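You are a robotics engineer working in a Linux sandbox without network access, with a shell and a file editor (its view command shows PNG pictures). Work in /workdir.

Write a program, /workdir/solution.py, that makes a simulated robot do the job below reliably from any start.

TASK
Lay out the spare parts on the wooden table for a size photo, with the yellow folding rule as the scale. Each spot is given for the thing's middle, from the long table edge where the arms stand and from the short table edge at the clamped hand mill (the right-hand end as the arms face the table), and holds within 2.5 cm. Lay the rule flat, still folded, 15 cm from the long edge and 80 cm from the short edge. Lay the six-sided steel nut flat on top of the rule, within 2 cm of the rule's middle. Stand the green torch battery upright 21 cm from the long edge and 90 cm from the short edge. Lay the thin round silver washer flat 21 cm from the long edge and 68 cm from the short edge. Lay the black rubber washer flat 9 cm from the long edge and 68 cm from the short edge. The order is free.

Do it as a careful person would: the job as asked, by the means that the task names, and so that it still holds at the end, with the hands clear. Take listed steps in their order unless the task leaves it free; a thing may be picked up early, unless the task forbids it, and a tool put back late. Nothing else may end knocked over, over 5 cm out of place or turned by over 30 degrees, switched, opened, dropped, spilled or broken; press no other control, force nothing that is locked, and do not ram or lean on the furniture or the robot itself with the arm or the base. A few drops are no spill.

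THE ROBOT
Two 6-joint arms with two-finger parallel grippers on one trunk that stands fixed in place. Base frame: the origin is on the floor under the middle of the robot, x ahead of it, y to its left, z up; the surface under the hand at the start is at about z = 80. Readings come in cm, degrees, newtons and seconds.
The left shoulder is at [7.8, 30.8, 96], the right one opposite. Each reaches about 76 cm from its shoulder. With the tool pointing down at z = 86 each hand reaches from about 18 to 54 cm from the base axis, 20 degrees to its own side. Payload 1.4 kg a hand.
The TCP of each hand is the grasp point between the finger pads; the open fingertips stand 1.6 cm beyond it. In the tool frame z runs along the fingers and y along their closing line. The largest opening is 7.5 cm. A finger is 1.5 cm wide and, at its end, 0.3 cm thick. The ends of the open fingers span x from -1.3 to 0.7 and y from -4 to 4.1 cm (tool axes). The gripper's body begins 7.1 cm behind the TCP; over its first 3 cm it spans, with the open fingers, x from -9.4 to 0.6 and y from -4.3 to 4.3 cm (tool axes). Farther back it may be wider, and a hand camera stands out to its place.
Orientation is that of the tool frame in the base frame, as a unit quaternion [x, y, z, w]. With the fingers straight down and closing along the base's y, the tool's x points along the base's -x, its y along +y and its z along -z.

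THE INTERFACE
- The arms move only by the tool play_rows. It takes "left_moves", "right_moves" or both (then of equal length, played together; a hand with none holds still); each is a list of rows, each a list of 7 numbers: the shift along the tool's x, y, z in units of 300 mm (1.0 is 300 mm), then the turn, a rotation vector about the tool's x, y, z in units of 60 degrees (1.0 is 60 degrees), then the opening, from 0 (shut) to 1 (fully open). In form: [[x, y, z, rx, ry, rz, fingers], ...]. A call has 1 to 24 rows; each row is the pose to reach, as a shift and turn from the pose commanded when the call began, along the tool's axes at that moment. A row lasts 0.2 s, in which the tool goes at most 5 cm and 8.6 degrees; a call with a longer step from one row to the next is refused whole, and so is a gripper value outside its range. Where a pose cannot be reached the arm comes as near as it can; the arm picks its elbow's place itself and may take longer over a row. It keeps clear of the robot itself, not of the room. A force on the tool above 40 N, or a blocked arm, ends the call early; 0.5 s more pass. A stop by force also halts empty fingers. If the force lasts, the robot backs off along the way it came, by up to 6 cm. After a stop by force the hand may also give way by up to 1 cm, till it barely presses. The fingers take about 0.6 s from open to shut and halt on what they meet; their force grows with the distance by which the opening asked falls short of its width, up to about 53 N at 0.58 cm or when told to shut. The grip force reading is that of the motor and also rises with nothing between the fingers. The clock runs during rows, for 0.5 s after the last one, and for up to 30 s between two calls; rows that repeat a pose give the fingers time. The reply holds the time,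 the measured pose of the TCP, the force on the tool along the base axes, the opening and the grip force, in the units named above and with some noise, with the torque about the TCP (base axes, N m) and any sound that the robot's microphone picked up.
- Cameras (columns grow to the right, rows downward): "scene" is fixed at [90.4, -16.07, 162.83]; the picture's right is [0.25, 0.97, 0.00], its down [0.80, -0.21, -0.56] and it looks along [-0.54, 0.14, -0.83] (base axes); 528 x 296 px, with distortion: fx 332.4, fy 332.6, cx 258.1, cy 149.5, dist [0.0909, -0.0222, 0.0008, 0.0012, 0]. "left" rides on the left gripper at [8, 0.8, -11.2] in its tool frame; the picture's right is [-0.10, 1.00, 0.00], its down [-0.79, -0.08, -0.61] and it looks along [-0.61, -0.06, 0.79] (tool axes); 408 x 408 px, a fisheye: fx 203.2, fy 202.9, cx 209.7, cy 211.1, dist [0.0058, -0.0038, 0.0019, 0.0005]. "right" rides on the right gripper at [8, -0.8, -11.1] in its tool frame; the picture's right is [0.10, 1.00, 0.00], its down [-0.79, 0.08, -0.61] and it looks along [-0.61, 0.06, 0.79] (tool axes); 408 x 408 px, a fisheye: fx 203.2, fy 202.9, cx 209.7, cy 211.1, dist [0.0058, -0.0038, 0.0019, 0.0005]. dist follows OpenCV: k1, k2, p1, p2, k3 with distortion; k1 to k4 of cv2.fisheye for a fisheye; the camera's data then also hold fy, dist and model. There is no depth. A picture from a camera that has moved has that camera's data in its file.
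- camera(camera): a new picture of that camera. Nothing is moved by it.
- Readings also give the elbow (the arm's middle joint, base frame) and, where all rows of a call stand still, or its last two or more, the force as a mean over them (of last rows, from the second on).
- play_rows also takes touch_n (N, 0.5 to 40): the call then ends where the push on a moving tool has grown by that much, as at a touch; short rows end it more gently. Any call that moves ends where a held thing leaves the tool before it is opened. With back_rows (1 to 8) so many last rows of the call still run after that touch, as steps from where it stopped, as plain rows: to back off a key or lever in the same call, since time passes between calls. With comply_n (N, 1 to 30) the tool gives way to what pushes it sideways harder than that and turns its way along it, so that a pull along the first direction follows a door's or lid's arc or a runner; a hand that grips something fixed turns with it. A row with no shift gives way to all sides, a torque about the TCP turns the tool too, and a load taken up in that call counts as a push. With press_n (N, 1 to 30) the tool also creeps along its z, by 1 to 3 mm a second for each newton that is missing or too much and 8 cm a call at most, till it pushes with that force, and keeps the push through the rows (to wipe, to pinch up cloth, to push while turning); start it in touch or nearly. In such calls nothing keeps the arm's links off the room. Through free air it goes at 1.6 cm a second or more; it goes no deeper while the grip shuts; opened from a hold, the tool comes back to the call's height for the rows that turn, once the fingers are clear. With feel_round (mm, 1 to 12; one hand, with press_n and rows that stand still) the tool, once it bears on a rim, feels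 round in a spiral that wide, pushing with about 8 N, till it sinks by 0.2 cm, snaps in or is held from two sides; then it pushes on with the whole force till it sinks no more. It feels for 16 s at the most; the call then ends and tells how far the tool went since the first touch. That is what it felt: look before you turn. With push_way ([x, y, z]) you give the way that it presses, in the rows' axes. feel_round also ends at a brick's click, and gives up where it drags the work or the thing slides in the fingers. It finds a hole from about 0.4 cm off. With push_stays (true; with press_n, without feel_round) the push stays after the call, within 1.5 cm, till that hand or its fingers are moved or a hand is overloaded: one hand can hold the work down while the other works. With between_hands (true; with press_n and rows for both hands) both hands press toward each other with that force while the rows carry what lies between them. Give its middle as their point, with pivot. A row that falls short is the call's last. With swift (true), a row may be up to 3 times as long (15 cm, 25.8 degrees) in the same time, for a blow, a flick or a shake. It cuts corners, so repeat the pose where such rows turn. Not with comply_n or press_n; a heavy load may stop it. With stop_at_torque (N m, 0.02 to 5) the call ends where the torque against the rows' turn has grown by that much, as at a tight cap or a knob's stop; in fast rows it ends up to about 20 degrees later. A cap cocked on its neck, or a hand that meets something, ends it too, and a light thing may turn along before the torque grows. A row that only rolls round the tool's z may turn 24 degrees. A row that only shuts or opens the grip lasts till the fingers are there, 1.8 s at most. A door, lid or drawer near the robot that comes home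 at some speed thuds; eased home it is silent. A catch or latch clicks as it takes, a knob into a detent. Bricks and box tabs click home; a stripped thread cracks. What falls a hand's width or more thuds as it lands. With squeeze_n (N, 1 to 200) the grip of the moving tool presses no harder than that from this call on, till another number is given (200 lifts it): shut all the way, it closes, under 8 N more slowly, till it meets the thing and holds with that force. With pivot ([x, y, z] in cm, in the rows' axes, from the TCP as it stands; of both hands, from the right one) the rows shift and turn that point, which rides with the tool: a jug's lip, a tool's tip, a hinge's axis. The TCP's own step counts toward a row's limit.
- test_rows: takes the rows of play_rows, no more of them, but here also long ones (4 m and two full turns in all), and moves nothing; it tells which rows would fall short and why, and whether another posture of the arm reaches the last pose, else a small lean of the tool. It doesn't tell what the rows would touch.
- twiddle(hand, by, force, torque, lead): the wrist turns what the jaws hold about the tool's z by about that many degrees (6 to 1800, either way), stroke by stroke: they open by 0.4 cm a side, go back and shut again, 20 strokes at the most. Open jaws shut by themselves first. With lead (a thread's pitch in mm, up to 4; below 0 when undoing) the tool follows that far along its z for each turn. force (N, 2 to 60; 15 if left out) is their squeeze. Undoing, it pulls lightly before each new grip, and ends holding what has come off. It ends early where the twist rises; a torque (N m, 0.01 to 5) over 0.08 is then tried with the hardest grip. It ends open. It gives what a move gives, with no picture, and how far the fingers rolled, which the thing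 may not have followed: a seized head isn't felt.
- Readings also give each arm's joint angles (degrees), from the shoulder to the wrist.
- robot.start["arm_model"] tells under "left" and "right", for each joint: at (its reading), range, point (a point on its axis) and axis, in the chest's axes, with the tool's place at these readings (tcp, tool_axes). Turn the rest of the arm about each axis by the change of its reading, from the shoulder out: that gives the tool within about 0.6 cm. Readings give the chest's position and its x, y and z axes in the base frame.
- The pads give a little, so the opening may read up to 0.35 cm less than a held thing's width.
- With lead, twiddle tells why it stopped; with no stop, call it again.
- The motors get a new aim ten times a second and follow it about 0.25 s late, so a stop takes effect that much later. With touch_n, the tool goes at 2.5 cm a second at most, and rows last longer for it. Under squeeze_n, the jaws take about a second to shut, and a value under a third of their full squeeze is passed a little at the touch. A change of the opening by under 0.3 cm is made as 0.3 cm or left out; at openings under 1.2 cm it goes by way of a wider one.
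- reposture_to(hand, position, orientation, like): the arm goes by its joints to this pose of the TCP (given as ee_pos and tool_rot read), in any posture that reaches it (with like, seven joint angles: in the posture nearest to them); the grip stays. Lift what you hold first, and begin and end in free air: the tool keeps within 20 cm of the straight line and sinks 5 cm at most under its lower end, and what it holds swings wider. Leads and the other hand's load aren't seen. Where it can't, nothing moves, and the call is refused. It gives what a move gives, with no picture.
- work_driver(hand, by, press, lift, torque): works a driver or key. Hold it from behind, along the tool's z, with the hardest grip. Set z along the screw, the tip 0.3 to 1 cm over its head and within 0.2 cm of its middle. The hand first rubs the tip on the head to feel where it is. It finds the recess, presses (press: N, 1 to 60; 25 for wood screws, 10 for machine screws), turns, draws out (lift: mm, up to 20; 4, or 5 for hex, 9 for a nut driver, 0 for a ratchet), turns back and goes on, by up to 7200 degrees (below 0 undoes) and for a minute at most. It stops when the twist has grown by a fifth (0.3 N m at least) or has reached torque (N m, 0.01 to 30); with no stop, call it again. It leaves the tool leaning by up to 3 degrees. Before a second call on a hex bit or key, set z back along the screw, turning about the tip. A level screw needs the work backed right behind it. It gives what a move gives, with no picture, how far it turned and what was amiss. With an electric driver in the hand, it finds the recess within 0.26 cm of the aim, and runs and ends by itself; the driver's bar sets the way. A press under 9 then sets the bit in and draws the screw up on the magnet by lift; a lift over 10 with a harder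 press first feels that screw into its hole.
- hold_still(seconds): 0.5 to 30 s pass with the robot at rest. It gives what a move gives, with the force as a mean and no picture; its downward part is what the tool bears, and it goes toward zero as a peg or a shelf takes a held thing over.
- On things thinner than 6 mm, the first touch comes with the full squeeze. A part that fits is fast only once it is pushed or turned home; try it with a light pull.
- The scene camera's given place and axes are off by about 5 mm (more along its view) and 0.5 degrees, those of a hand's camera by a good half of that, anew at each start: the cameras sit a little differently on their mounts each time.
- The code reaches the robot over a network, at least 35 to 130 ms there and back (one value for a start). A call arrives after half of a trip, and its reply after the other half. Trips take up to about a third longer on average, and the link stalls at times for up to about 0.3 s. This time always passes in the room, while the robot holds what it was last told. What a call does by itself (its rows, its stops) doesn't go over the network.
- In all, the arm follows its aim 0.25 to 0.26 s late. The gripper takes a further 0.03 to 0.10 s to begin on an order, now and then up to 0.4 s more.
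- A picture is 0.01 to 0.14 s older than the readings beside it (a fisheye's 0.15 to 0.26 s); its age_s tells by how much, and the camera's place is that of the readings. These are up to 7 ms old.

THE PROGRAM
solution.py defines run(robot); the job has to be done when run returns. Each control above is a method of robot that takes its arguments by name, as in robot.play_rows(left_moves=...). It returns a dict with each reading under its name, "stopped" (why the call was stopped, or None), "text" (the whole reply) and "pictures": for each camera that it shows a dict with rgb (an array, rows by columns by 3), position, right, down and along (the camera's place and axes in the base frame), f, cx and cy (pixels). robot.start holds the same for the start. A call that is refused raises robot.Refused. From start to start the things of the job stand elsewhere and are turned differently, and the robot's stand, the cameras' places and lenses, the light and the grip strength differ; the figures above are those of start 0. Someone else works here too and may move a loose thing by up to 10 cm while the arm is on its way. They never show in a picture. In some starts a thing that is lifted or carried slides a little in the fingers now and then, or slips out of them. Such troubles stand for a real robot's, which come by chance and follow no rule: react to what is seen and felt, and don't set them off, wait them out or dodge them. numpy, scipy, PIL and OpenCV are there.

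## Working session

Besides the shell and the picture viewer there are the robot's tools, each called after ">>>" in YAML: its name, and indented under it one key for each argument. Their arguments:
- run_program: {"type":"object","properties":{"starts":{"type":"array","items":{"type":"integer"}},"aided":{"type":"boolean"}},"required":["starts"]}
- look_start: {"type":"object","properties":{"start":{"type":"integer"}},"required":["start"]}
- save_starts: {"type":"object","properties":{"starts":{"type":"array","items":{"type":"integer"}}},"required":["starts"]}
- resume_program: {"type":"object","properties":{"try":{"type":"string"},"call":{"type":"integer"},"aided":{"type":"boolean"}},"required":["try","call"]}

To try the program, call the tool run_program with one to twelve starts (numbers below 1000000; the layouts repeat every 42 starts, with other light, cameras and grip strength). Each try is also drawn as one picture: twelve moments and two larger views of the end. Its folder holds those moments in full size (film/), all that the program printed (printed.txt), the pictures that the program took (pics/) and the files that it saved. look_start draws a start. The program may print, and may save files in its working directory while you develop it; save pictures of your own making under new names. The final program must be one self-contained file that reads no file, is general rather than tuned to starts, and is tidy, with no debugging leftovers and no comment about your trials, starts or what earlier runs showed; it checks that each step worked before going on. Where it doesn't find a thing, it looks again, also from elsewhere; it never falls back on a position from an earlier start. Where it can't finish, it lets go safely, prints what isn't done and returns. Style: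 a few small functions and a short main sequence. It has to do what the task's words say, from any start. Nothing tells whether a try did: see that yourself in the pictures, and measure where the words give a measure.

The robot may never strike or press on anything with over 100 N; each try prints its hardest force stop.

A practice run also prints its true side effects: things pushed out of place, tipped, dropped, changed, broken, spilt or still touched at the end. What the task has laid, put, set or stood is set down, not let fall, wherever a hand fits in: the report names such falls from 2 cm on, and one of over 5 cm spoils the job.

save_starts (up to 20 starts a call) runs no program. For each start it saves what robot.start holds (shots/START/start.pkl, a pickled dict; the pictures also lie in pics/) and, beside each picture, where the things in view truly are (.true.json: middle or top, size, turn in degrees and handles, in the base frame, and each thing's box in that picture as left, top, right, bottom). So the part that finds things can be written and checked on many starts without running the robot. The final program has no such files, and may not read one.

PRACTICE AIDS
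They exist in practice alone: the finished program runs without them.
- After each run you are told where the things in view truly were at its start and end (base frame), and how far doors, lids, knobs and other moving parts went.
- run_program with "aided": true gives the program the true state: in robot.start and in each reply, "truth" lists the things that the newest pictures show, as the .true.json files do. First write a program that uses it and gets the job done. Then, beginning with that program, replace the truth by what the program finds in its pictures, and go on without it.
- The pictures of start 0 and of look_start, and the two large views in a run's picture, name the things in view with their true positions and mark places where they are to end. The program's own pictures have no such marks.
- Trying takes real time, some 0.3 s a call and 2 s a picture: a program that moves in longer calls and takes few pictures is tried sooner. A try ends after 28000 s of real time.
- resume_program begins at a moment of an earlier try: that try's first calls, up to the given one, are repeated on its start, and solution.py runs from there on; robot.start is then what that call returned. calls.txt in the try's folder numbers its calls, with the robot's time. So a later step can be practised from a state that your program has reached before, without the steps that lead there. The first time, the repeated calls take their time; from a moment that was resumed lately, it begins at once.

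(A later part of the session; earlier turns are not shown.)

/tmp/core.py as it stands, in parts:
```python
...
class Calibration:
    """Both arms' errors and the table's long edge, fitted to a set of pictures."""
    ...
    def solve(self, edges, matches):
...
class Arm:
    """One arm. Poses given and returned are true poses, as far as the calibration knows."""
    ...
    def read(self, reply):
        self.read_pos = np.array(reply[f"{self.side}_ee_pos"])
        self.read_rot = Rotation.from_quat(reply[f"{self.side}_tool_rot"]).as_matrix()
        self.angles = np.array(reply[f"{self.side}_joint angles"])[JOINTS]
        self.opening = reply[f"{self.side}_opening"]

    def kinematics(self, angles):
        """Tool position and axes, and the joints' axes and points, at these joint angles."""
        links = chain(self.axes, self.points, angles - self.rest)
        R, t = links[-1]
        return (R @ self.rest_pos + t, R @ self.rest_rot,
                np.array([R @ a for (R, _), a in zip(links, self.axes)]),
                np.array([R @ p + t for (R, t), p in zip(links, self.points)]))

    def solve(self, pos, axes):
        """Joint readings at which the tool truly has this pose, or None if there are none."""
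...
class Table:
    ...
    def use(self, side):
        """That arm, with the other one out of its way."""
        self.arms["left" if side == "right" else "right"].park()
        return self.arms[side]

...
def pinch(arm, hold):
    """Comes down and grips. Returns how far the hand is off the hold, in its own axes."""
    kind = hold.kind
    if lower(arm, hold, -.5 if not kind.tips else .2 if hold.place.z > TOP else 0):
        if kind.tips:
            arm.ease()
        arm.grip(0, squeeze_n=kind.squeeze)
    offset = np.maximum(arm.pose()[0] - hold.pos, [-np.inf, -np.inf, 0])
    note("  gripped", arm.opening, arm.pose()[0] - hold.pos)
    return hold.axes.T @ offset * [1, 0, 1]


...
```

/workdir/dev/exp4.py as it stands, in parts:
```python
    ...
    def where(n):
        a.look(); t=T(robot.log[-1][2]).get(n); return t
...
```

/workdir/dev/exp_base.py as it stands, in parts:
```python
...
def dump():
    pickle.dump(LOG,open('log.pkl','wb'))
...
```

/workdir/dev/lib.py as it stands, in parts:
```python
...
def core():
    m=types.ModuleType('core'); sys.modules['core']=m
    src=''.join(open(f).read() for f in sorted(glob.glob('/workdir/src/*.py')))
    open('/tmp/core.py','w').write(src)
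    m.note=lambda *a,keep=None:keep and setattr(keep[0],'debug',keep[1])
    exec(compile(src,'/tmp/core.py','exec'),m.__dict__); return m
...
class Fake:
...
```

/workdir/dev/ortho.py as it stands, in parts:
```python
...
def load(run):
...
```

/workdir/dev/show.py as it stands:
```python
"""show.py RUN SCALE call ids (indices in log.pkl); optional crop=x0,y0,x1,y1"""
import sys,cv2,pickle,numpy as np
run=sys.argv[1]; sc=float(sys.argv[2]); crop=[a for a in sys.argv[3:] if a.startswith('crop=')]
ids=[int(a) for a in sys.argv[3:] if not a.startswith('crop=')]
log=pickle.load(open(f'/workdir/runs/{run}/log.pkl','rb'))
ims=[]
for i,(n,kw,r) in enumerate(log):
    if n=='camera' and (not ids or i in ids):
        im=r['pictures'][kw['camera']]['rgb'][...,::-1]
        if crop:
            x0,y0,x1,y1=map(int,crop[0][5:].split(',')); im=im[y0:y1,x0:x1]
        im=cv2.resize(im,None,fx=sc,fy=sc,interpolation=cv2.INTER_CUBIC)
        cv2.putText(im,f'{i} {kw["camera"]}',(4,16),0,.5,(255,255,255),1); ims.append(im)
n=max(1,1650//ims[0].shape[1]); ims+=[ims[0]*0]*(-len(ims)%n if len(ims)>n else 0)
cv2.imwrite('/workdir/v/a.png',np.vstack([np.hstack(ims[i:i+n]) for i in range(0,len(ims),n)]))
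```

```bash
cd /workdir/dev; cat track.py calls.py; python track.py 018_start51 "large nut" 163 182; python track.py 018_start46 "torch battery" 120 136; python track.py 018_start31 "large nut" 138 152; grep -n "TRANSFER.*nut" -A14 ../runs/018_start31/notes.txt | cut -c1-200; python show.py 018_start51 1.3 163 174 181 184 187 190
```

```text
"""track.py RUN name A B : true pose of a thing after each call"""
import sys,pickle,numpy as np
np.set_printoptions(suppress=True,precision=2,linewidth=200)
log=pickle.load(open(f'/workdir/runs/{sys.argv[1]}/log.pkl','rb'))
for i in range(int(sys.argv[3]),min(int(sys.argv[4])+1,len(log))):
    n,kw,r=log[i]
    s='left' if 'left_moves' in kw else 'right'
    T=[t for t in r.get('truth',[]) if sys.argv[2] in t['name']]
    print(i,n[:4],r.get('clock'),r.get(s+'_ee_pos') if n!='camera' else '',r.get(s+'_opening') if n!='camera' else '',[(t['centre'],t.get('yaw'),t.get('tilt')) if 'now' not in t else t['now'] for t in T])
import sys,pickle,numpy as np
np.set_printoptions(suppress=True,precision=2,linewidth=200)
log=pickle.load(open(f'/workdir/runs/{sys.argv[1]}/log.pkl','rb'))
for i in range(int(sys.argv[2]),int(sys.argv[3])+1):
    n,kw,r=log[i]
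    if n=='camera': print(i,n,kw); continue
    s='left' if 'left_moves' in kw else 'right'; m=kw.get(s+'_moves',[[0]*7])
    print(i,r['clock'],s,len(m),np.array(m[-1])*[30,30,30,60,60,60,7.5],r[s+'_ee_pos'],'F',r[s+'_wrist_force'],r[s+'_opening'],r[s+'_finger_force'],(r['stopped'] or '')[:60])
163 came None   [([44.4, -19.1, 80.4], -96.0, 0)]
164 play 213.0 [44.14, -19.15, 82.49] 4.41 [([44.4, -19.1, 80.4], -96.0, 0)]
165 play 213.8 [44.4, -19.03, 82.41] 4.41 [([44.4, -19.1, 80.4], -96.0, 0)]
166 play 214.8 [44.34, -19.14, 81.64] 4.41 [([44.4, -19.1, 80.4], -96.0, 0)]
167 play 215.6 [44.38, -19.13, 81.59] 4.41 [([44.4, -19.1, 80.4], -96.0, 0)]
168 play 217.8 [44.9, -18.84, 81.59] 1.6 [([44.5, -18.9, 80.4], -98.0, 1)]
169 play 219.0 [45.32, -18.66, 83.19] 1.6 [([44.9, -18.8, 81.9], -98.0, 1)]
170 play 220.4 [46.49, -12.21, 83.73] 1.6 [([46.1, -12.4, 82.5], -104.0, 1)]
171 play 221.8 [48.64, -5.47, 84.96] 1.6 [([48.3, -5.6, 83.6], -108.0, 0)]
172 play 223.2 [50.72, 1.87, 85.31] 1.6 [([50.4, 1.8, 83.9], -115.0, 0)]
173 hold 224.3 [50.76, 1.9, 85.36] 1.6 [([50.4, 1.8, 83.9], -115.0, 0)]
174 came None   [([50.4, 1.8, 83.9], -115.0, 0)]
175 play 225.3 [51.41, 2.33, 84.7] 1.6 [([51.1, 2.3, 83.3], -115.0, 0)]
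176 play 226.3 [51.02, 2.08, 83.53] 1.6 [([50.7, 2.0, 82.0], -115.0, 0)]
177 play 227.1 [51.67, 2.42, 84.4] 1.6 [([51.3, 2.5, 83.0], -115.0, 1)]
178 play 228.7 [51.68, 2.41, 84.42] 3.29 [([51.6, 3.9, 80.4], 92.0, 180)]
179 play 229.9 [51.5, 2.14, 86.94] 3.29 [([51.6, 3.9, 80.4], 92.0, 180)]
180 hold 231.0 [51.51, 2.14, 86.94] 3.29 [([51.6, 3.9, 80.4], 92.0, 180)]
181 came None   [([51.6, 3.9, 80.4], 92.0, 180)]
182 play 232.3 [50.29, 1.3, 90.19] 3.29 [([51.6, 3.9, 80.4], 92.0, 180)]
120 play 161.6 [58.57, 22.46, 88.91] 6.57 [([59.0, 22.8, 83.0], 89.0, 0)]
121 hold 162.7 [27.75, -33.5, 100.09] 3.9 [([59.0, 22.8, 83.0], 89.0, 0)]
122 came None   [([59.0, 22.8, 83.0], 89.0, 0)]
123 play 164.3 [59.47, 22.58, 85.6] 6.57 [([59.0, 22.8, 83.0], 89.0, 0)]
124 play 165.5 [58.91, 22.75, 83.32] 6.57 [([59.0, 22.8, 83.0], 89.0, 0)]
125 play 166.3 [58.53, 22.74, 82.78] 6.57 [([59.0, 22.8, 83.0], 89.0, 0)]
126 play 168.4 [58.51, 22.73, 82.76] 3.19 [([59.0, 22.8, 83.1], 89.0, 0)]
127 play 169.4 [58.69, 22.59, 86.0] 3.19 [([59.2, 22.8, 86.4], 89.0, 0)]
128 play 170.8 [54.6, 17.52, 84.46] 3.19 [([55.0, 17.6, 84.7], 82.0, 1)]
129 play 172.3 [50.46, 12.09, 84.45] 3.19 [([50.8, 12.2, 84.7], 75.0, 1)]
130 play 173.1 [49.92, 12.25, 83.75] 3.19 [([50.3, 12.5, 83.9], 75.0, 1)]
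131 play 173.9 [49.43, 12.45, 83.79] 3.19 [([49.8, 12.7, 84.0], 75.0, 1)]
132 play 175.1 [49.43, 12.44, 83.77] 5.4 [([49.7, 12.7, 83.0], 75.0, 0)]
133 play 177.0 [49.58, 12.38, 90.71] 5.4 [([49.7, 12.7, 83.0], 75.0, 0)]
134 hold 178.1 [27.72, -33.51, 100.08] 3.9 [([49.7, 12.7, 83.0], 75.0, 0)]
135 came None   [([49.7, 12.7, 83.0], 75.0, 0)]
136 play 181.3 [27.73, 34.41, 99.5] 5.4 [([49.7, 12.7, 83.0], 75.0, 0)]
138 play 176.1 [54.22, -19.11, 91.8] 4.44 [([55.6, -19.0, 80.4], 162.0, 0)]
139 play 177.3 [55.65, -18.81, 87.24] 4.44 [([55.6, -19.0, 80.4], 162.0, 0)]
140 hold 178.3 [55.65, -18.81, 87.21] 4.44 [([55.6, -19.0, 80.4], 162.0, 0)]
141 came None   [([55.6, -19.0, 80.4], 162.0, 0)]
142 play 179.6 [55.97, -18.77, 83.85] 4.44 [([55.6, -19.0, 80.4], 162.0, 0)]
143 hold 180.7 [55.95, -18.73, 83.74] 4.44 [([55.6, -19.0, 80.4], 162.0, 0)]
144 came None   [([55.6, -19.0, 80.4], 162.0, 0)]
145 play 181.6 [55.38, -18.75, 82.24] 4.44 [([55.6, -19.0, 80.4], 162.0, 0)]
146 play 182.3 [55.14, -18.87, 82.19] 4.44 [([55.6, -19.0, 80.4], 162.0, 0)]
147 play 185.1 [55.43, -18.75, 83.04] 0.0 [([55.6, -18.9, 80.4], 161.0, 0)]
148 play 185.9 [55.43, -18.75, 83.03] 0.0 [([55.6, -18.9, 80.4], 161.0, 0)]
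149 play 187.2 [55.41, -18.79, 82.91] 4.49 [([55.6, -18.9, 80.4], 161.0, 0)]
150 play 188.8 [54.86, -18.88, 87.06] 4.49 [([55.6, -18.9, 80.4], 161.0, 0)]
151 hold 189.8 [54.87, -18.87, 87.08] 4.49 [([55.6, -18.9, 80.4], 161.0, 0)]
152 came None   [([55.6, -18.9, 80.4], 161.0, 0)]
72:TRANSFER 137 steel nut right take [ 55.3  -19.23] 10 lean 8 2.1 put [44.97 -3.34] 4 4.1
73-confirm 141 steel nut [(array([ 55.57, -19.09]), 12, 1.92, 0.0)] [ 2.61  3.5   6.48  1.32  1.38 -3.92  2.69  0.44]
74-confirm 144 steel nut [(array([ 55.47, -19.06]), 15, 1.51, 0.0)] [ 0.93  2.2   2.51  1.52  1.96 -2.83 -3.82  0.63]
75-  lower 1.2 [-0.34 -0.15  0.05] lag [-0.19 -0.27  0.3 ] 
76-  gripped 0.0 [-0.29 -0.15  0.83]
77-confirm 152 folding rule [(array([45.08, -2.81]), -180, 2.31, 0.0)] 
78-confirm 152 steel nut [(array([ 55.53, -19.05]), 10, 1.83, 0.0)] [ 1.78  3.33  5.55  1.36  1.4  -2.81  0.67  0.83]
79:TRANSFER 153 steel nut right take [ 55.53 -19.05] 10 lean 8 2.1 put [45.08 -2.81] 5 3.5
80-confirm 155 steel nut [(array([ 55.5 , -19.15]), 12, 1.48, 0.0)] [ 1.17  1.93  2.48  1.52  1.71 -2.94 -3.23  0.6 ]
81-confirm 158 steel nut [(array([ 55.43, -19.18]), 15, 1.05, 0.0)] [ 0.66  1.88  2.05  1.06  2.45 -2.4  -4.11  0.67]
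82-  lower 1.2 [-0.24 -0.13  0.41] lag [-0.28 -0.15  0.3 ] 
83-  lower 0.45 [ 0.07 -0.01  0.44] lag [-0.21 -0.15  0.3 ] 
84-  lower 0 [0.41 0.07 0.34] lag [ 0.2  -0.09  0.64] 
85-  lower 0 [ 0.15  0.05 -0.27] lag [ 0.35 -0.04  0.36] 
86-  gripped 1.82 [ 0.15 -0.03 -0.16]
87-  lifted 1.75 3 1.82 
88-  carried 1.8 1.82 [-0.05 -0.19 -0.65] 
89-  carried 3.2 1.82 [ 0.21 -0.18 -0.74] 
90-  carried 3.2 1.82 [-0.05 -0.24 -0.67] 
91-confirm 170 folding rule [(array([44.77, -2.98]), 180, 2.23, 0.0), (array([44.78, -2.97]), -180, 1.87, 0.0)] 
92-  lower 1.4 [-0.12 -0.13  0.36] lag [-0.12 -0.13  0.3 ] 
93-confirm 176 folding rule [(array([44.8 , -3.04]), 180, 1.95, 0.0), (array([44.77, -3.05]), -180, 1.96, 0.0)] 
```

View /workdir/v/a.png

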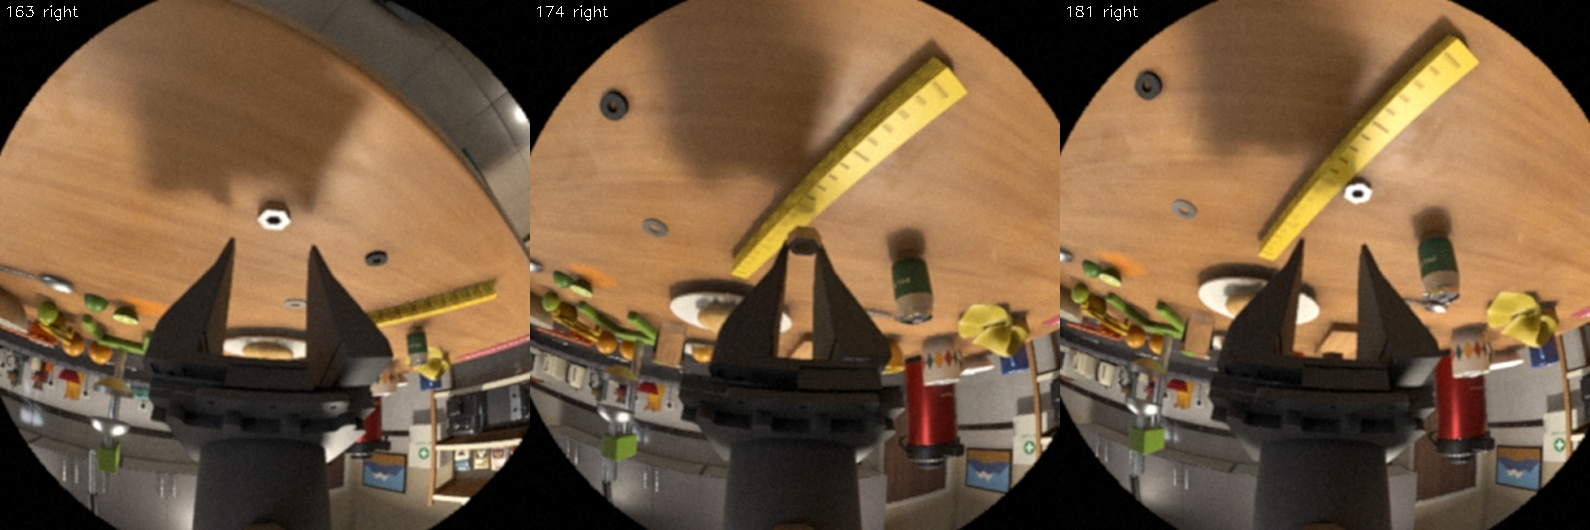

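```bash
cd /workdir/dev; cat > cmd.py <<'E'
"""cmd.py RUN A B: commanded vs read"""
import sys,pickle,numpy as np
from scipy.spatial.transform import Rotation as R
np.set_printoptions(suppress=True,precision=2,linewidth=220)
def commands(log):
    st=log[0][2]; aim={s:[np.array(st[s+'_ee_pos']),R.from_quat(st[s+'_tool_rot'])] for s in ('left','right')}; s='right'
    for i,(n,kw,r) in enumerate(log):
        if n=='play_rows':
            s='left' if 'left_moves' in kw else 'right'; m=np.array(kw[s+'_moves'][-1]); p,q=aim[s]
            aim[s]=[p+q.apply(m[:3]*30),q*R.from_rotvec(m[3:6]*60,degrees=True)]
            if r['stopped']: aim[s]=[np.array(r[s+'_ee_pos']),R.from_quat(r[s+'_tool_rot'])]
        if n in('play_rows','hold_still'): yield i,n,s,kw,r,aim[s][0],aim[s][1]
if __name__=='__main__':
    log=pickle.load(open(f'/workdir/runs/{sys.argv[1]}/log.pkl','rb'))
    for i,n,s,kw,r,p,q in commands(log):
        if int(sys.argv[2])<=i<=int(sys.argv[3]):
            print(i,n[:4],r['clock'],len(kw.get(s+'_moves',[])),'cmd',p,'lag',r[s+'_ee_pos']-p,'rot',(R.from_quat(r[s+'_tool_rot'])*q.inv()).as_rotvec(degrees=True).round(1),'F',r[s+'_wrist_force'],r[s+'_opening'],np.array(r[s+'_joint angles'])[[1,3,4]])
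E
python cmd.py 018_start51 159 182; echo; python cmd.py 018_start31 138 176; echo;  python cmd.py 018_start46 116 135
```

```text
159 hold 209.6 0 cmd [ 44.29 -19.09  86.27] lag [0.54 0.07 0.71] rot [ 0.3 -0.7 -0.7] F [-0.1, -1.0, 1.2] 4.41 [ 20.8 106.3  28.9]
161 play 211.0 3 cmd [ 44.27 -19.06  82.87] lag [0.58 0.24 0.6 ] rot [ 0.5 -0.5  0.1] F [-2.6, 0.4, 2.8] 4.41 [ 24.4 109.9  21.8]
162 hold 212.0 0 cmd [ 44.27 -19.06  82.87] lag [0.58 0.26 0.55] rot [ 0.5 -0.5  0.2] F [0.2, -0.3, 2.5] 4.41 [ 24.5 109.9  21.7]
164 play 213.0 1 cmd [ 43.69 -19.36  82.36] lag [0.45 0.21 0.13] rot [-0.2 -0.2 -0.6] F [3.2, 1.8, 0.2] 4.41 [ 24.5 112.3  19.9]
165 play 213.8 1 cmd [ 43.83 -19.34  81.92] lag [0.57 0.31 0.49] rot [ 0.  -0.8 -0.5] F [-0.9, 0.1, 1.5] 4.41 [ 24.7 112.4  18.9]
166 play 214.8 2 cmd [ 43.71 -19.44  81.27] lag [0.63 0.3  0.37] rot [-0.1 -0.6 -0.7] F [-2.7, -0.3, 2.3] 4.41 [ 25.5 113.2  17.4]
167 play 215.6 1 cmd [ 44.34 -19.14  81.34] lag [0.04 0.01 0.25] rot [-0.1  0.2 -0.4] F [-6.7, -1.2, 2.5] 4.41 [ 26.2 112.   18.7]
168 play 217.8 2 cmd [ 44.34 -19.14  81.34] lag [0.56 0.3  0.25] rot [ 0.4 -0.7 -0.3] F [-3.2, -1.3, 1.9] 1.6 [ 26.7 111.6  17.8]
169 play 219.0 3 cmd [ 45.28 -18.73  84.07] lag [ 0.04  0.07 -0.88] rot [-0.2  0.9  0.1] F [0.3, 0.6, -2.3] 1.6 [ 26.3 107.7  23. ]
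170 play 220.4 4 cmd [ 46.2  -12.17  83.67] lag [ 0.29 -0.04  0.06] rot [ 0.4 -0.4  0.1] F [-5.8, -2.7, 0.1] 1.6 [31.5 98.2 26.4]
171 play 221.8 4 cmd [48.13 -5.2  84.94] lag [ 0.51 -0.27  0.02] rot [0.3 0.1 0. ] F [-6.1, -4.8, -1.4] 1.6 [41.9 77.6 37.9]
172 play 223.2 4 cmd [50.07  1.78 84.96] lag [0.65 0.09 0.35] rot [ 0.6 -0.  -0.2] F [-12.5, -10.1, -1.9] 1.6 [59.7 44.3 55.2]
173 hold 224.3 0 cmd [50.07  1.78 84.96] lag [0.69 0.12 0.4 ] rot [ 0.6 -0.1 -0.2] F [-6.5, -5.2, -0.6] 1.6 [59.7 44.2 55.3]
175 play 225.3 1 cmd [50.8   2.08 84.46] lag [0.61 0.25 0.24] rot [ 0.6 -0.  -0.2] F [-9.2, -7.5, -0.8] 1.6 [63.4 38.5 57.3]
176 play 226.3 2 cmd [50.19  1.83 83.81] lag [ 0.83  0.25 -0.28] rot [ 0.3  0.1 -0.2] F [7.8, 5.2, 1.2] 1.6 [62.  43.9 53.7]
177 play 227.1 1 cmd [51.02  2.08 83.81] lag [0.65 0.34 0.59] rot [ 0.9 -0.6 -0.2] F [-8.8, -6.9, -1.4] 1.6 [63.8 38.6 56.4]
178 play 228.7 2 cmd [51.02  2.08 83.81] lag [0.66 0.33 0.61] rot [ 0.9 -0.6 -0.2] F [1.5, 1.1, 0.8] 3.29 [63.7 38.7 56.3]
179 play 229.9 3 cmd [51.1   2.   87.36] lag [ 0.4   0.14 -0.42] rot [ 0.   0.3 -0.1] F [-0.5, -0.5, -0.9] 3.29 [63.4 33.4 62. ]
180 hold 231.0 0 cmd [51.1   2.   87.36] lag [ 0.41  0.14 -0.42] rot [ 0.   0.3 -0.1] F [-2.6, -1.3, -0.7] 3.29 [63.5 33.4 62. ]
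182 play 232.3 2 cmd [49.75  0.89 90.79] lag [ 0.54  0.41 -0.6 ] rot [ 0.1 -0.2  0.1] F [5.8, 3.9, 0.4] 3.29 [57.1 38.1 63.5]

138 play 176.1 7 cmd [ 53.85 -19.11  91.24] lag [0.37 0.   0.56] rot [ 0.3 -1.  -0.2] F [-12.1, -4.0, -2.6] 4.44 [55.6 36.1 75.6]
139 play 177.3 3 cmd [ 55.52 -18.77  86.72] lag [ 0.13 -0.04  0.52] rot [ 0.1 -0.5 -0.2] F [2.3, 0.6, 0.5] 4.44 [61.  36.4 70.6]
140 hold 178.3 0 cmd [ 55.52 -18.77  86.72] lag [ 0.13 -0.04  0.49] rot [ 0.1 -0.5 -0.2] F [-3.2, -1.0, 0.5] 4.44 [61.  36.3 70.6]
142 play 179.6 3 cmd [ 55.81 -18.63  83.31] lag [ 0.16 -0.14  0.54] rot [ 0.1 -0.2 -0.7] F [1.0, -0.4, 1.9] 4.44 [62.3 41.5 64.4]
143 hold 180.7 0 cmd [ 55.81 -18.63  83.31] lag [ 0.14 -0.1   0.43] rot [ 0.1 -0.1 -0.7] F [3.3, 0.0, 0.7] 4.44 [62.3 41.6 64.2]
145 play 181.6 1 cmd [ 55.57 -18.47  82.88] lag [-0.19 -0.28 -0.64] rot [-0.3  1.  -0.9] F [7.5, 1.1, -0.8] 4.44 [62.2 45.3 61.8]
146 play 182.3 1 cmd [ 55.38 -18.75  82.88] lag [-0.24 -0.12 -0.69] rot [-0.3  0.9 -0.7] F [9.2, 1.3, -0.8] 4.44 [61.1 47.6 60.7]
147 play 185.1 2 cmd [ 55.38 -18.75  82.88] lag [0.05 0.   0.16] rot [ 0.   0.1 -0.1] F [3.4, 0.9, 0.4] 0.0 [60.6 46.6 61.2]
148 play 185.9 1 cmd [ 55.43 -18.75  82.88] lag [-0.    0.    0.15] rot [ 0.   0.1 -0.1] F [3.3, 1.0, -0.6] 0.0 [60.6 46.6 61.2]
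149 play 187.2 2 cmd [ 55.43 -18.75  82.88] lag [-0.02 -0.04  0.03] rot [ 0.   0.1 -0.2] F [3.8, 0.7, -0.8] 4.49 [60.6 46.8 61.1]
150 play 188.8 5 cmd [ 54.95 -18.88  87.76] lag [-0.09  0.   -0.7 ] rot [-0.2  0.4  0.1] F [-3.9, -0.8, -2.4] 4.49 [59.1 40.2 69.6]
151 hold 189.8 0 cmd [ 54.95 -18.88  87.76] lag [-0.08  0.01 -0.68] rot [-0.2  0.4  0.1] F [-1.4, -1.0, -1.9] 4.49 [59.1 40.2 69.6]
153 play 191.3 1 cmd [ 54.92 -18.76  86.71] lag [-0.31  0.01 -0.91] rot [0.  1.3 0.1] F [-7.5, -1.6, -1.9] 4.49 [59.  43.3 67.2]
154 hold 192.3 0 cmd [ 54.92 -18.76  86.71] lag [-0.3   0.02 -0.88] rot [0.  1.2 0.1] F [-0.9, -0.2, -1.8] 4.49 [59.  43.3 67.2]
156 play 193.6 3 cmd [ 55.74 -18.69  83.31] lag [-0.03 -0.02  0.25] rot [-0.  -0.  -0.5] F [-5.0, -1.1, 0.2] 4.49 [61.5 43.5 63.3]
157 hold 194.7 0 cmd [ 55.74 -18.69  83.31] lag [-0.03 -0.02  0.26] rot [-0.  -0.  -0.5] F [-6.2, -1.3, -0.1] 4.49 [61.5 43.5 63.3]
159 play 195.5 1 cmd [ 55.72 -18.7   83.11] lag [-0.28 -0.15 -0.51] rot [-0.2  0.7 -0.3] F [6.5, 1.8, -0.1] 4.49 [61.8 45.3 61.9]
160 play 196.5 2 cmd [ 55.96 -18.57  82.36] lag [-0.21 -0.16  0.29] rot [-0.  -0.  -0.3] F [-5.3, -2.1, 0.1] 4.49 [61.8 45.2 61.3]
161 play 197.4 2 cmd [ 55.9  -18.57  81.91] lag [ 0.2  -0.09  0.66] rot [ 0.1 -0.8 -0.3] F [4.5, 0.8, 2.5] 4.49 [61.9 45.2 60.5]
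162 play 198.4 2 cmd [ 55.49 -18.63  81.58] lag [ 0.35 -0.04  0.38] rot [ 0.1 -0.8 -0.2] F [7.8, 2.0, 1.5] 4.49 [61.  48.2 58.3]
163 play 199.2 1 cmd [ 55.84 -18.67  81.66] lag [ 0.03 -0.07  0.43] rot [ 0.1 -0.6 -0.3] F [-8.2, -1.7, 0.1] 4.49 [61.4 47.2 59.1]
164 play 201.3 2 cmd [ 55.84 -18.67  81.66] lag [-0.   -0.09  0.39] rot [-0.2 -0.  -0.2] F [-6.9, -0.8, 0.1] 1.82 [62.3 45.5 60.5]
165 play 202.6 3 cmd [ 56.22 -18.68  84.36] lag [ 0.1  -0.13  0.43] rot [ 0.1 -0.7 -0.1] F [-14.4, -3.4, -0.3] 1.82 [63.1 37.9 66.8]
166 play 204.0 4 cmd [ 52.17 -13.06  83.97] lag [-0.04 -0.19 -0.69] rot [-0.4  1.2  0.1] F [13.4, 3.8, -0.9] 1.82 [56.6 53.6 59.5]
167 play 205.4 4 cmd [48.64 -7.4  85.38] lag [ 0.21 -0.19 -0.76] rot [-0.3  0.7 -0.1] F [4.9, 2.7, -0.7] 1.82 [53.  57.3 59.4]
168 play 206.7 4 cmd [45.08 -1.76 85.39] lag [-0.04 -0.24 -0.69] rot [-0.4  0.9  0. ] F [10.1, 6.9, -0.9] 1.82 [52.  59.  59.4]
169 hold 207.8 0 cmd [45.08 -1.76 85.39] lag [-0.15 -0.13 -0.7 ] rot [-0.4  0.9  0. ] F [5.6, 4.0, 0.4] 1.82 [51.9 59.2 59.3]
171 play 208.8 1 cmd [44.91 -1.92 84.89] lag [-0.12 -0.12 -0.66] rot [-0.5  1.  -0.1] F [5.4, 3.4, -0.3] 1.82 [51.6 60.8 58.1]
172 play 209.5 1 cmd [44.79 -2.04 84.89] lag [-0.16 -0.14 -0.74] rot [-0.5  1.  -0.1] F [5.7, 4.0, -1.0] 1.82 [51.1 61.8 57.5]
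173 play 210.7 2 cmd [44.79 -2.04 84.89] lag [-0.16 -0.11 -0.7 ] rot [-0.6  0.7 -0. ] F [4.9, 4.3, -0.5] 3.24 [51.  61.9 57.4]
174 play 211.8 3 cmd [44.95 -1.93 87.76] lag [-0.07 -0.1   0.07] rot [ 0.2 -0.1  0. ] F [-4.4, -4.0, -0.7] 3.24 [50.6 54.3 65.2]
175 hold 212.9 0 cmd [44.95 -1.93 87.76] lag [-0.07 -0.1   0.07] rot [ 0.2 -0.1  0. ] F [-2.9, -2.6, -1.3] 3.24 [50.6 54.3 65.2]

116 play 157.0 2 cmd [43.51  2.92 90.89] lag [-0.1   0.12 -0.8 ] rot [0.4 0.7 0. ] F [6.0, -4.5, 0.8] 3.07 [56.3 39.  82.4]
117 play 158.9 6 cmd [57.24 22.65 91.78] lag [-0.24 -0.19  0.73] rot [ 0.1 -0.7  0.2] F [-3.6, 1.2, -0.6] 6.57 [52.4 41.  67.2]
118 hold 160.0 0 cmd [57.24 22.65 91.78] lag [-0.21 -0.11  0.75] rot [ 0.2 -0.7  0.4] F [-7.2, 2.0, -1.4] 6.57 [52.4 41.  67.2]
120 play 161.6 4 cmd [58.96 22.57 88.45] lag [-0.39 -0.11  0.46] rot [0.2 0.1 0. ] F [-9.9, 1.4, -1.7] 6.57 [59.  36.9 65.5]
121 hold 162.7 0 cmd [58.96 22.57 88.45] lag [-0.39 -0.11  0.47] rot [0.2 0.1 0. ] F [-8.9, 1.7, -1.4] 6.57 [59.  36.9 65.5]
123 play 164.3 4 cmd [59.49 22.8  84.7 ] lag [-0.02 -0.22  0.9 ] rot [-0.  -0.9 -0. ] F [-6.9, 0.1, 0.4] 6.57 [59.8 43.  57.6]
124 play 165.5 3 cmd [59.12 22.91 83.51] lag [-0.21 -0.16 -0.19] rot [0.3 0.3 0.1] F [10.1, -1.4, -0.2] 6.57 [59.8 48.1 53.7]
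125 play 166.3 1 cmd [58.91 22.75 83.51] lag [-0.38 -0.01 -0.73] rot [ 0.3  0.9 -0.1] F [11.3, -2.2, -0.5] 6.57 [59.5 49.7 53. ]
126 play 168.4 2 cmd [58.91 22.75 83.51] lag [-0.4  -0.02 -0.75] rot [ 0.3  1.  -0.1] F [0.6, 0.5, 0.7] 3.19 [59.6 49.6 53. ]
127 play 169.4 2 cmd [58.87 22.68 85.85] lag [-0.18 -0.09  0.15] rot [ 0.1 -0.1 -0.1] F [-10.0, 2.4, -2.3] 3.19 [59.8 41.8 60.5]
128 play 170.8 4 cmd [55.02 17.28 85.44] lag [-0.42  0.24 -0.98] rot [0.5 1.6 0.3] F [12.7, -3.4, -1.4] 3.19 [50.6 62.4 49.8]
129 play 172.3 4 cmd [50.95 11.84 85.42] lag [-0.49  0.25 -0.97] rot [ 0.7  1.6 -0.1] F [6.9, -1.9, 0.0] 3.19 [44.8 72.8 45.4]
130 play 173.1 1 cmd [50.4  12.07 84.72] lag [-0.48  0.18 -0.97] rot [ 0.7  1.6 -0.1] F [10.5, -3.7, -2.1] 3.19 [43.9 76.  43. ]
131 play 173.9 1 cmd [49.92 12.25 84.72] lag [-0.49  0.2  -0.93] rot [ 0.7  1.6 -0.1] F [7.0, -2.0, -1.8] 3.19 [42.6 78.2 42.2]
132 play 175.1 2 cmd [49.92 12.25 84.72] lag [-0.49  0.19 -0.95] rot [ 0.7  1.6 -0.1] F [2.9, -1.2, -1.6] 5.4 [42.6 78.2 42.2]
133 play 177.0 6 cmd [49.72 12.32 91.21] lag [-0.14  0.06 -0.5 ] rot [ 0.3  0.5 -0.1] F [-7.7, 3.3, -3.0] 5.4 [40.7 65.4 57.5]
134 hold 178.1 0 cmd [49.72 12.32 91.21] lag [-0.12  0.04 -0.44] rot [ 0.2  0.4 -0.2] F [-1.6, 0.4, -2.0] 5.4 [40.7 65.3 57.5]
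```

```bash
cd /workdir/dev; cat > t_lag.py <<'E'
from lib import *; from cmd_ import commands
from scipy.spatial.transform import Rotation as R
C=core(); out={}
for d in sorted(glob.glob('/workdir/runs/01[6-9]_*')):
    log=pickle.load(open(d+'/log.pkl','rb')); st=log[0][2]; cal=C.Calibration()
    arms={s:C.Arm(Fake(st),s,cal) for s in ('left','right')}; rows={s:[] for s in arms}
    for i,n,s,kw,r,p,q in commands(log):
        a=arms[s]; a.read(r); at,turn,ax,pts=a.kinematics(a.angles)
        J=np.r_[np.cross(ax,at-pts).T,ax.T]
        e=np.r_[a.read_pos-p,R.from_matrix(a.read_rot@q.as_matrix().T).as_rotvec()]
        lag=np.degrees(np.linalg.solve(J,e))
        rows[s].append(np.r_[i,n=='hold_still',r['clock'],a.read_pos[2],a.opening,a.angles,lag,e[:3],a.read_pos-at,'squeeze_n' in kw])
    for s in arms: out[d.split('/')[-1],s]=np.array(rows[s])
pickle.dump(out,open('/tmp/lag.pkl','wb'))
import matplotlib; matplotlib.use('Agg'); import matplotlib.pyplot as plt
keys=[('018_start51','right'),('018_start31','right'),('018_start46','left'),('018_start47','right')]
fig,A=plt.subplots(4,6,figsize=(18,11))
for k,row in zip(keys,A):
    a=out[k]; q=a[:,5:11]; lag=a[:,11:17]; cmd=q-lag
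    for j,ax in enumerate(row):
        d=np.diff(cmd[:,j]); free=a[1:,3]>82.2
        ax.scatter(np.arcsinh(d)[free],lag[1:,j][free],c=np.where(a[1:,1][free],'r','b'),s=9); ax.scatter(np.arcsinh(d)[~free],lag[1:,j][~free],c='g',s=9); ax.grid(); ax.set_title(f'{k[0][4:]} j{j}'); ax.set_ylim(-2,2)
plt.tight_layout(); plt.savefig('/workdir/v/a.png',dpi=88)
E
mv cmd.py cmd_.py; python t_lag.py
```

```text
Traceback (most recent call last):
  File "/workdir/dev/t_lag.py", line 15, in <module>
    import matplotlib; matplotlib.use('Agg'); import matplotlib.pyplot as plt
    ^^^^^^^^^^^^^^^^^
ModuleNotFoundError: No module named 'matplotlib'
```

View /workdir/v/a.png

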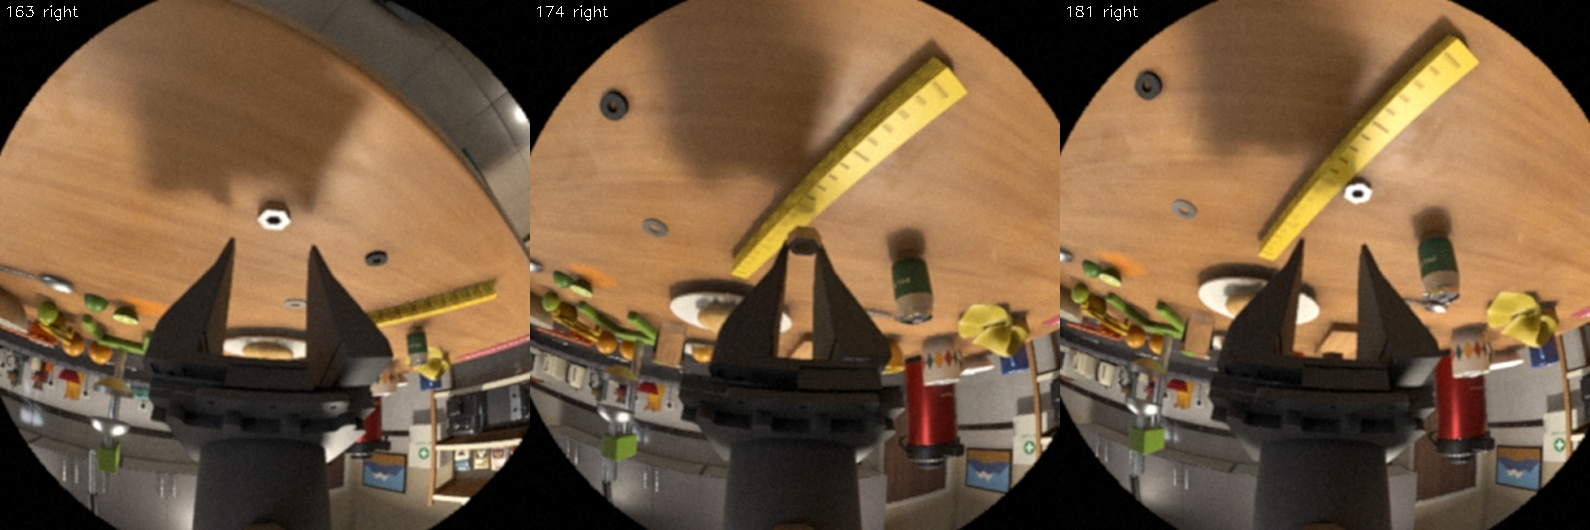

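```bash
cd /workdir/dev; sed -i '/^import matplotlib/,$d' t_lag.py; cat > p_lag.py <<'E'
import pickle,numpy as np,cv2,sys
out=pickle.load(open('/tmp/lag.pkl','rb'))
keys=[('018_start51','right'),('018_start31','right'),('018_start46','left'),('018_start47','right')]
W,H=270,250; rows=[]
for k in keys:
    a=out[k]; q=a[:,5:11]; lag=a[:,11:17]; cmd=q-lag; ims=[]
    for j in range(6):
        im=np.full((H,W,3),255,np.uint8)
        for v in (-1,0,1): cv2.line(im,(0,int(H/2-v*55)),(W,int(H/2-v*55)),(200,200,200))
        for v in (-10,-1,0,1,10): cv2.line(im,(int(W/2+np.arcsinh(v)*30),0),(int(W/2+np.arcsinh(v)*30),H),(200,200,200))
        d=np.diff(cmd[:,j])
        for x,y,r in zip(d,lag[1:,j],a[1:]):
            col=(0,160,0) if r[3]<82.2 else (0,0,255) if r[1] else (255,0,0)
            cv2.circle(im,(int(W/2+np.arcsinh(x)*30),int(H/2-y*55)),2,col,-1)
        cv2.putText(im,f'{k[0][4:]} j{j}',(3,14),0,.45,(0,0,0)); cv2.rectangle(im,(0,0),(W-1,H-1),(0,0,0)); ims.append(im)
    rows.append(np.hstack(ims))
cv2.imwrite('/workdir/v/a.png',np.vstack(rows))
E
python p_lag.py
```

```text
(no output)
```

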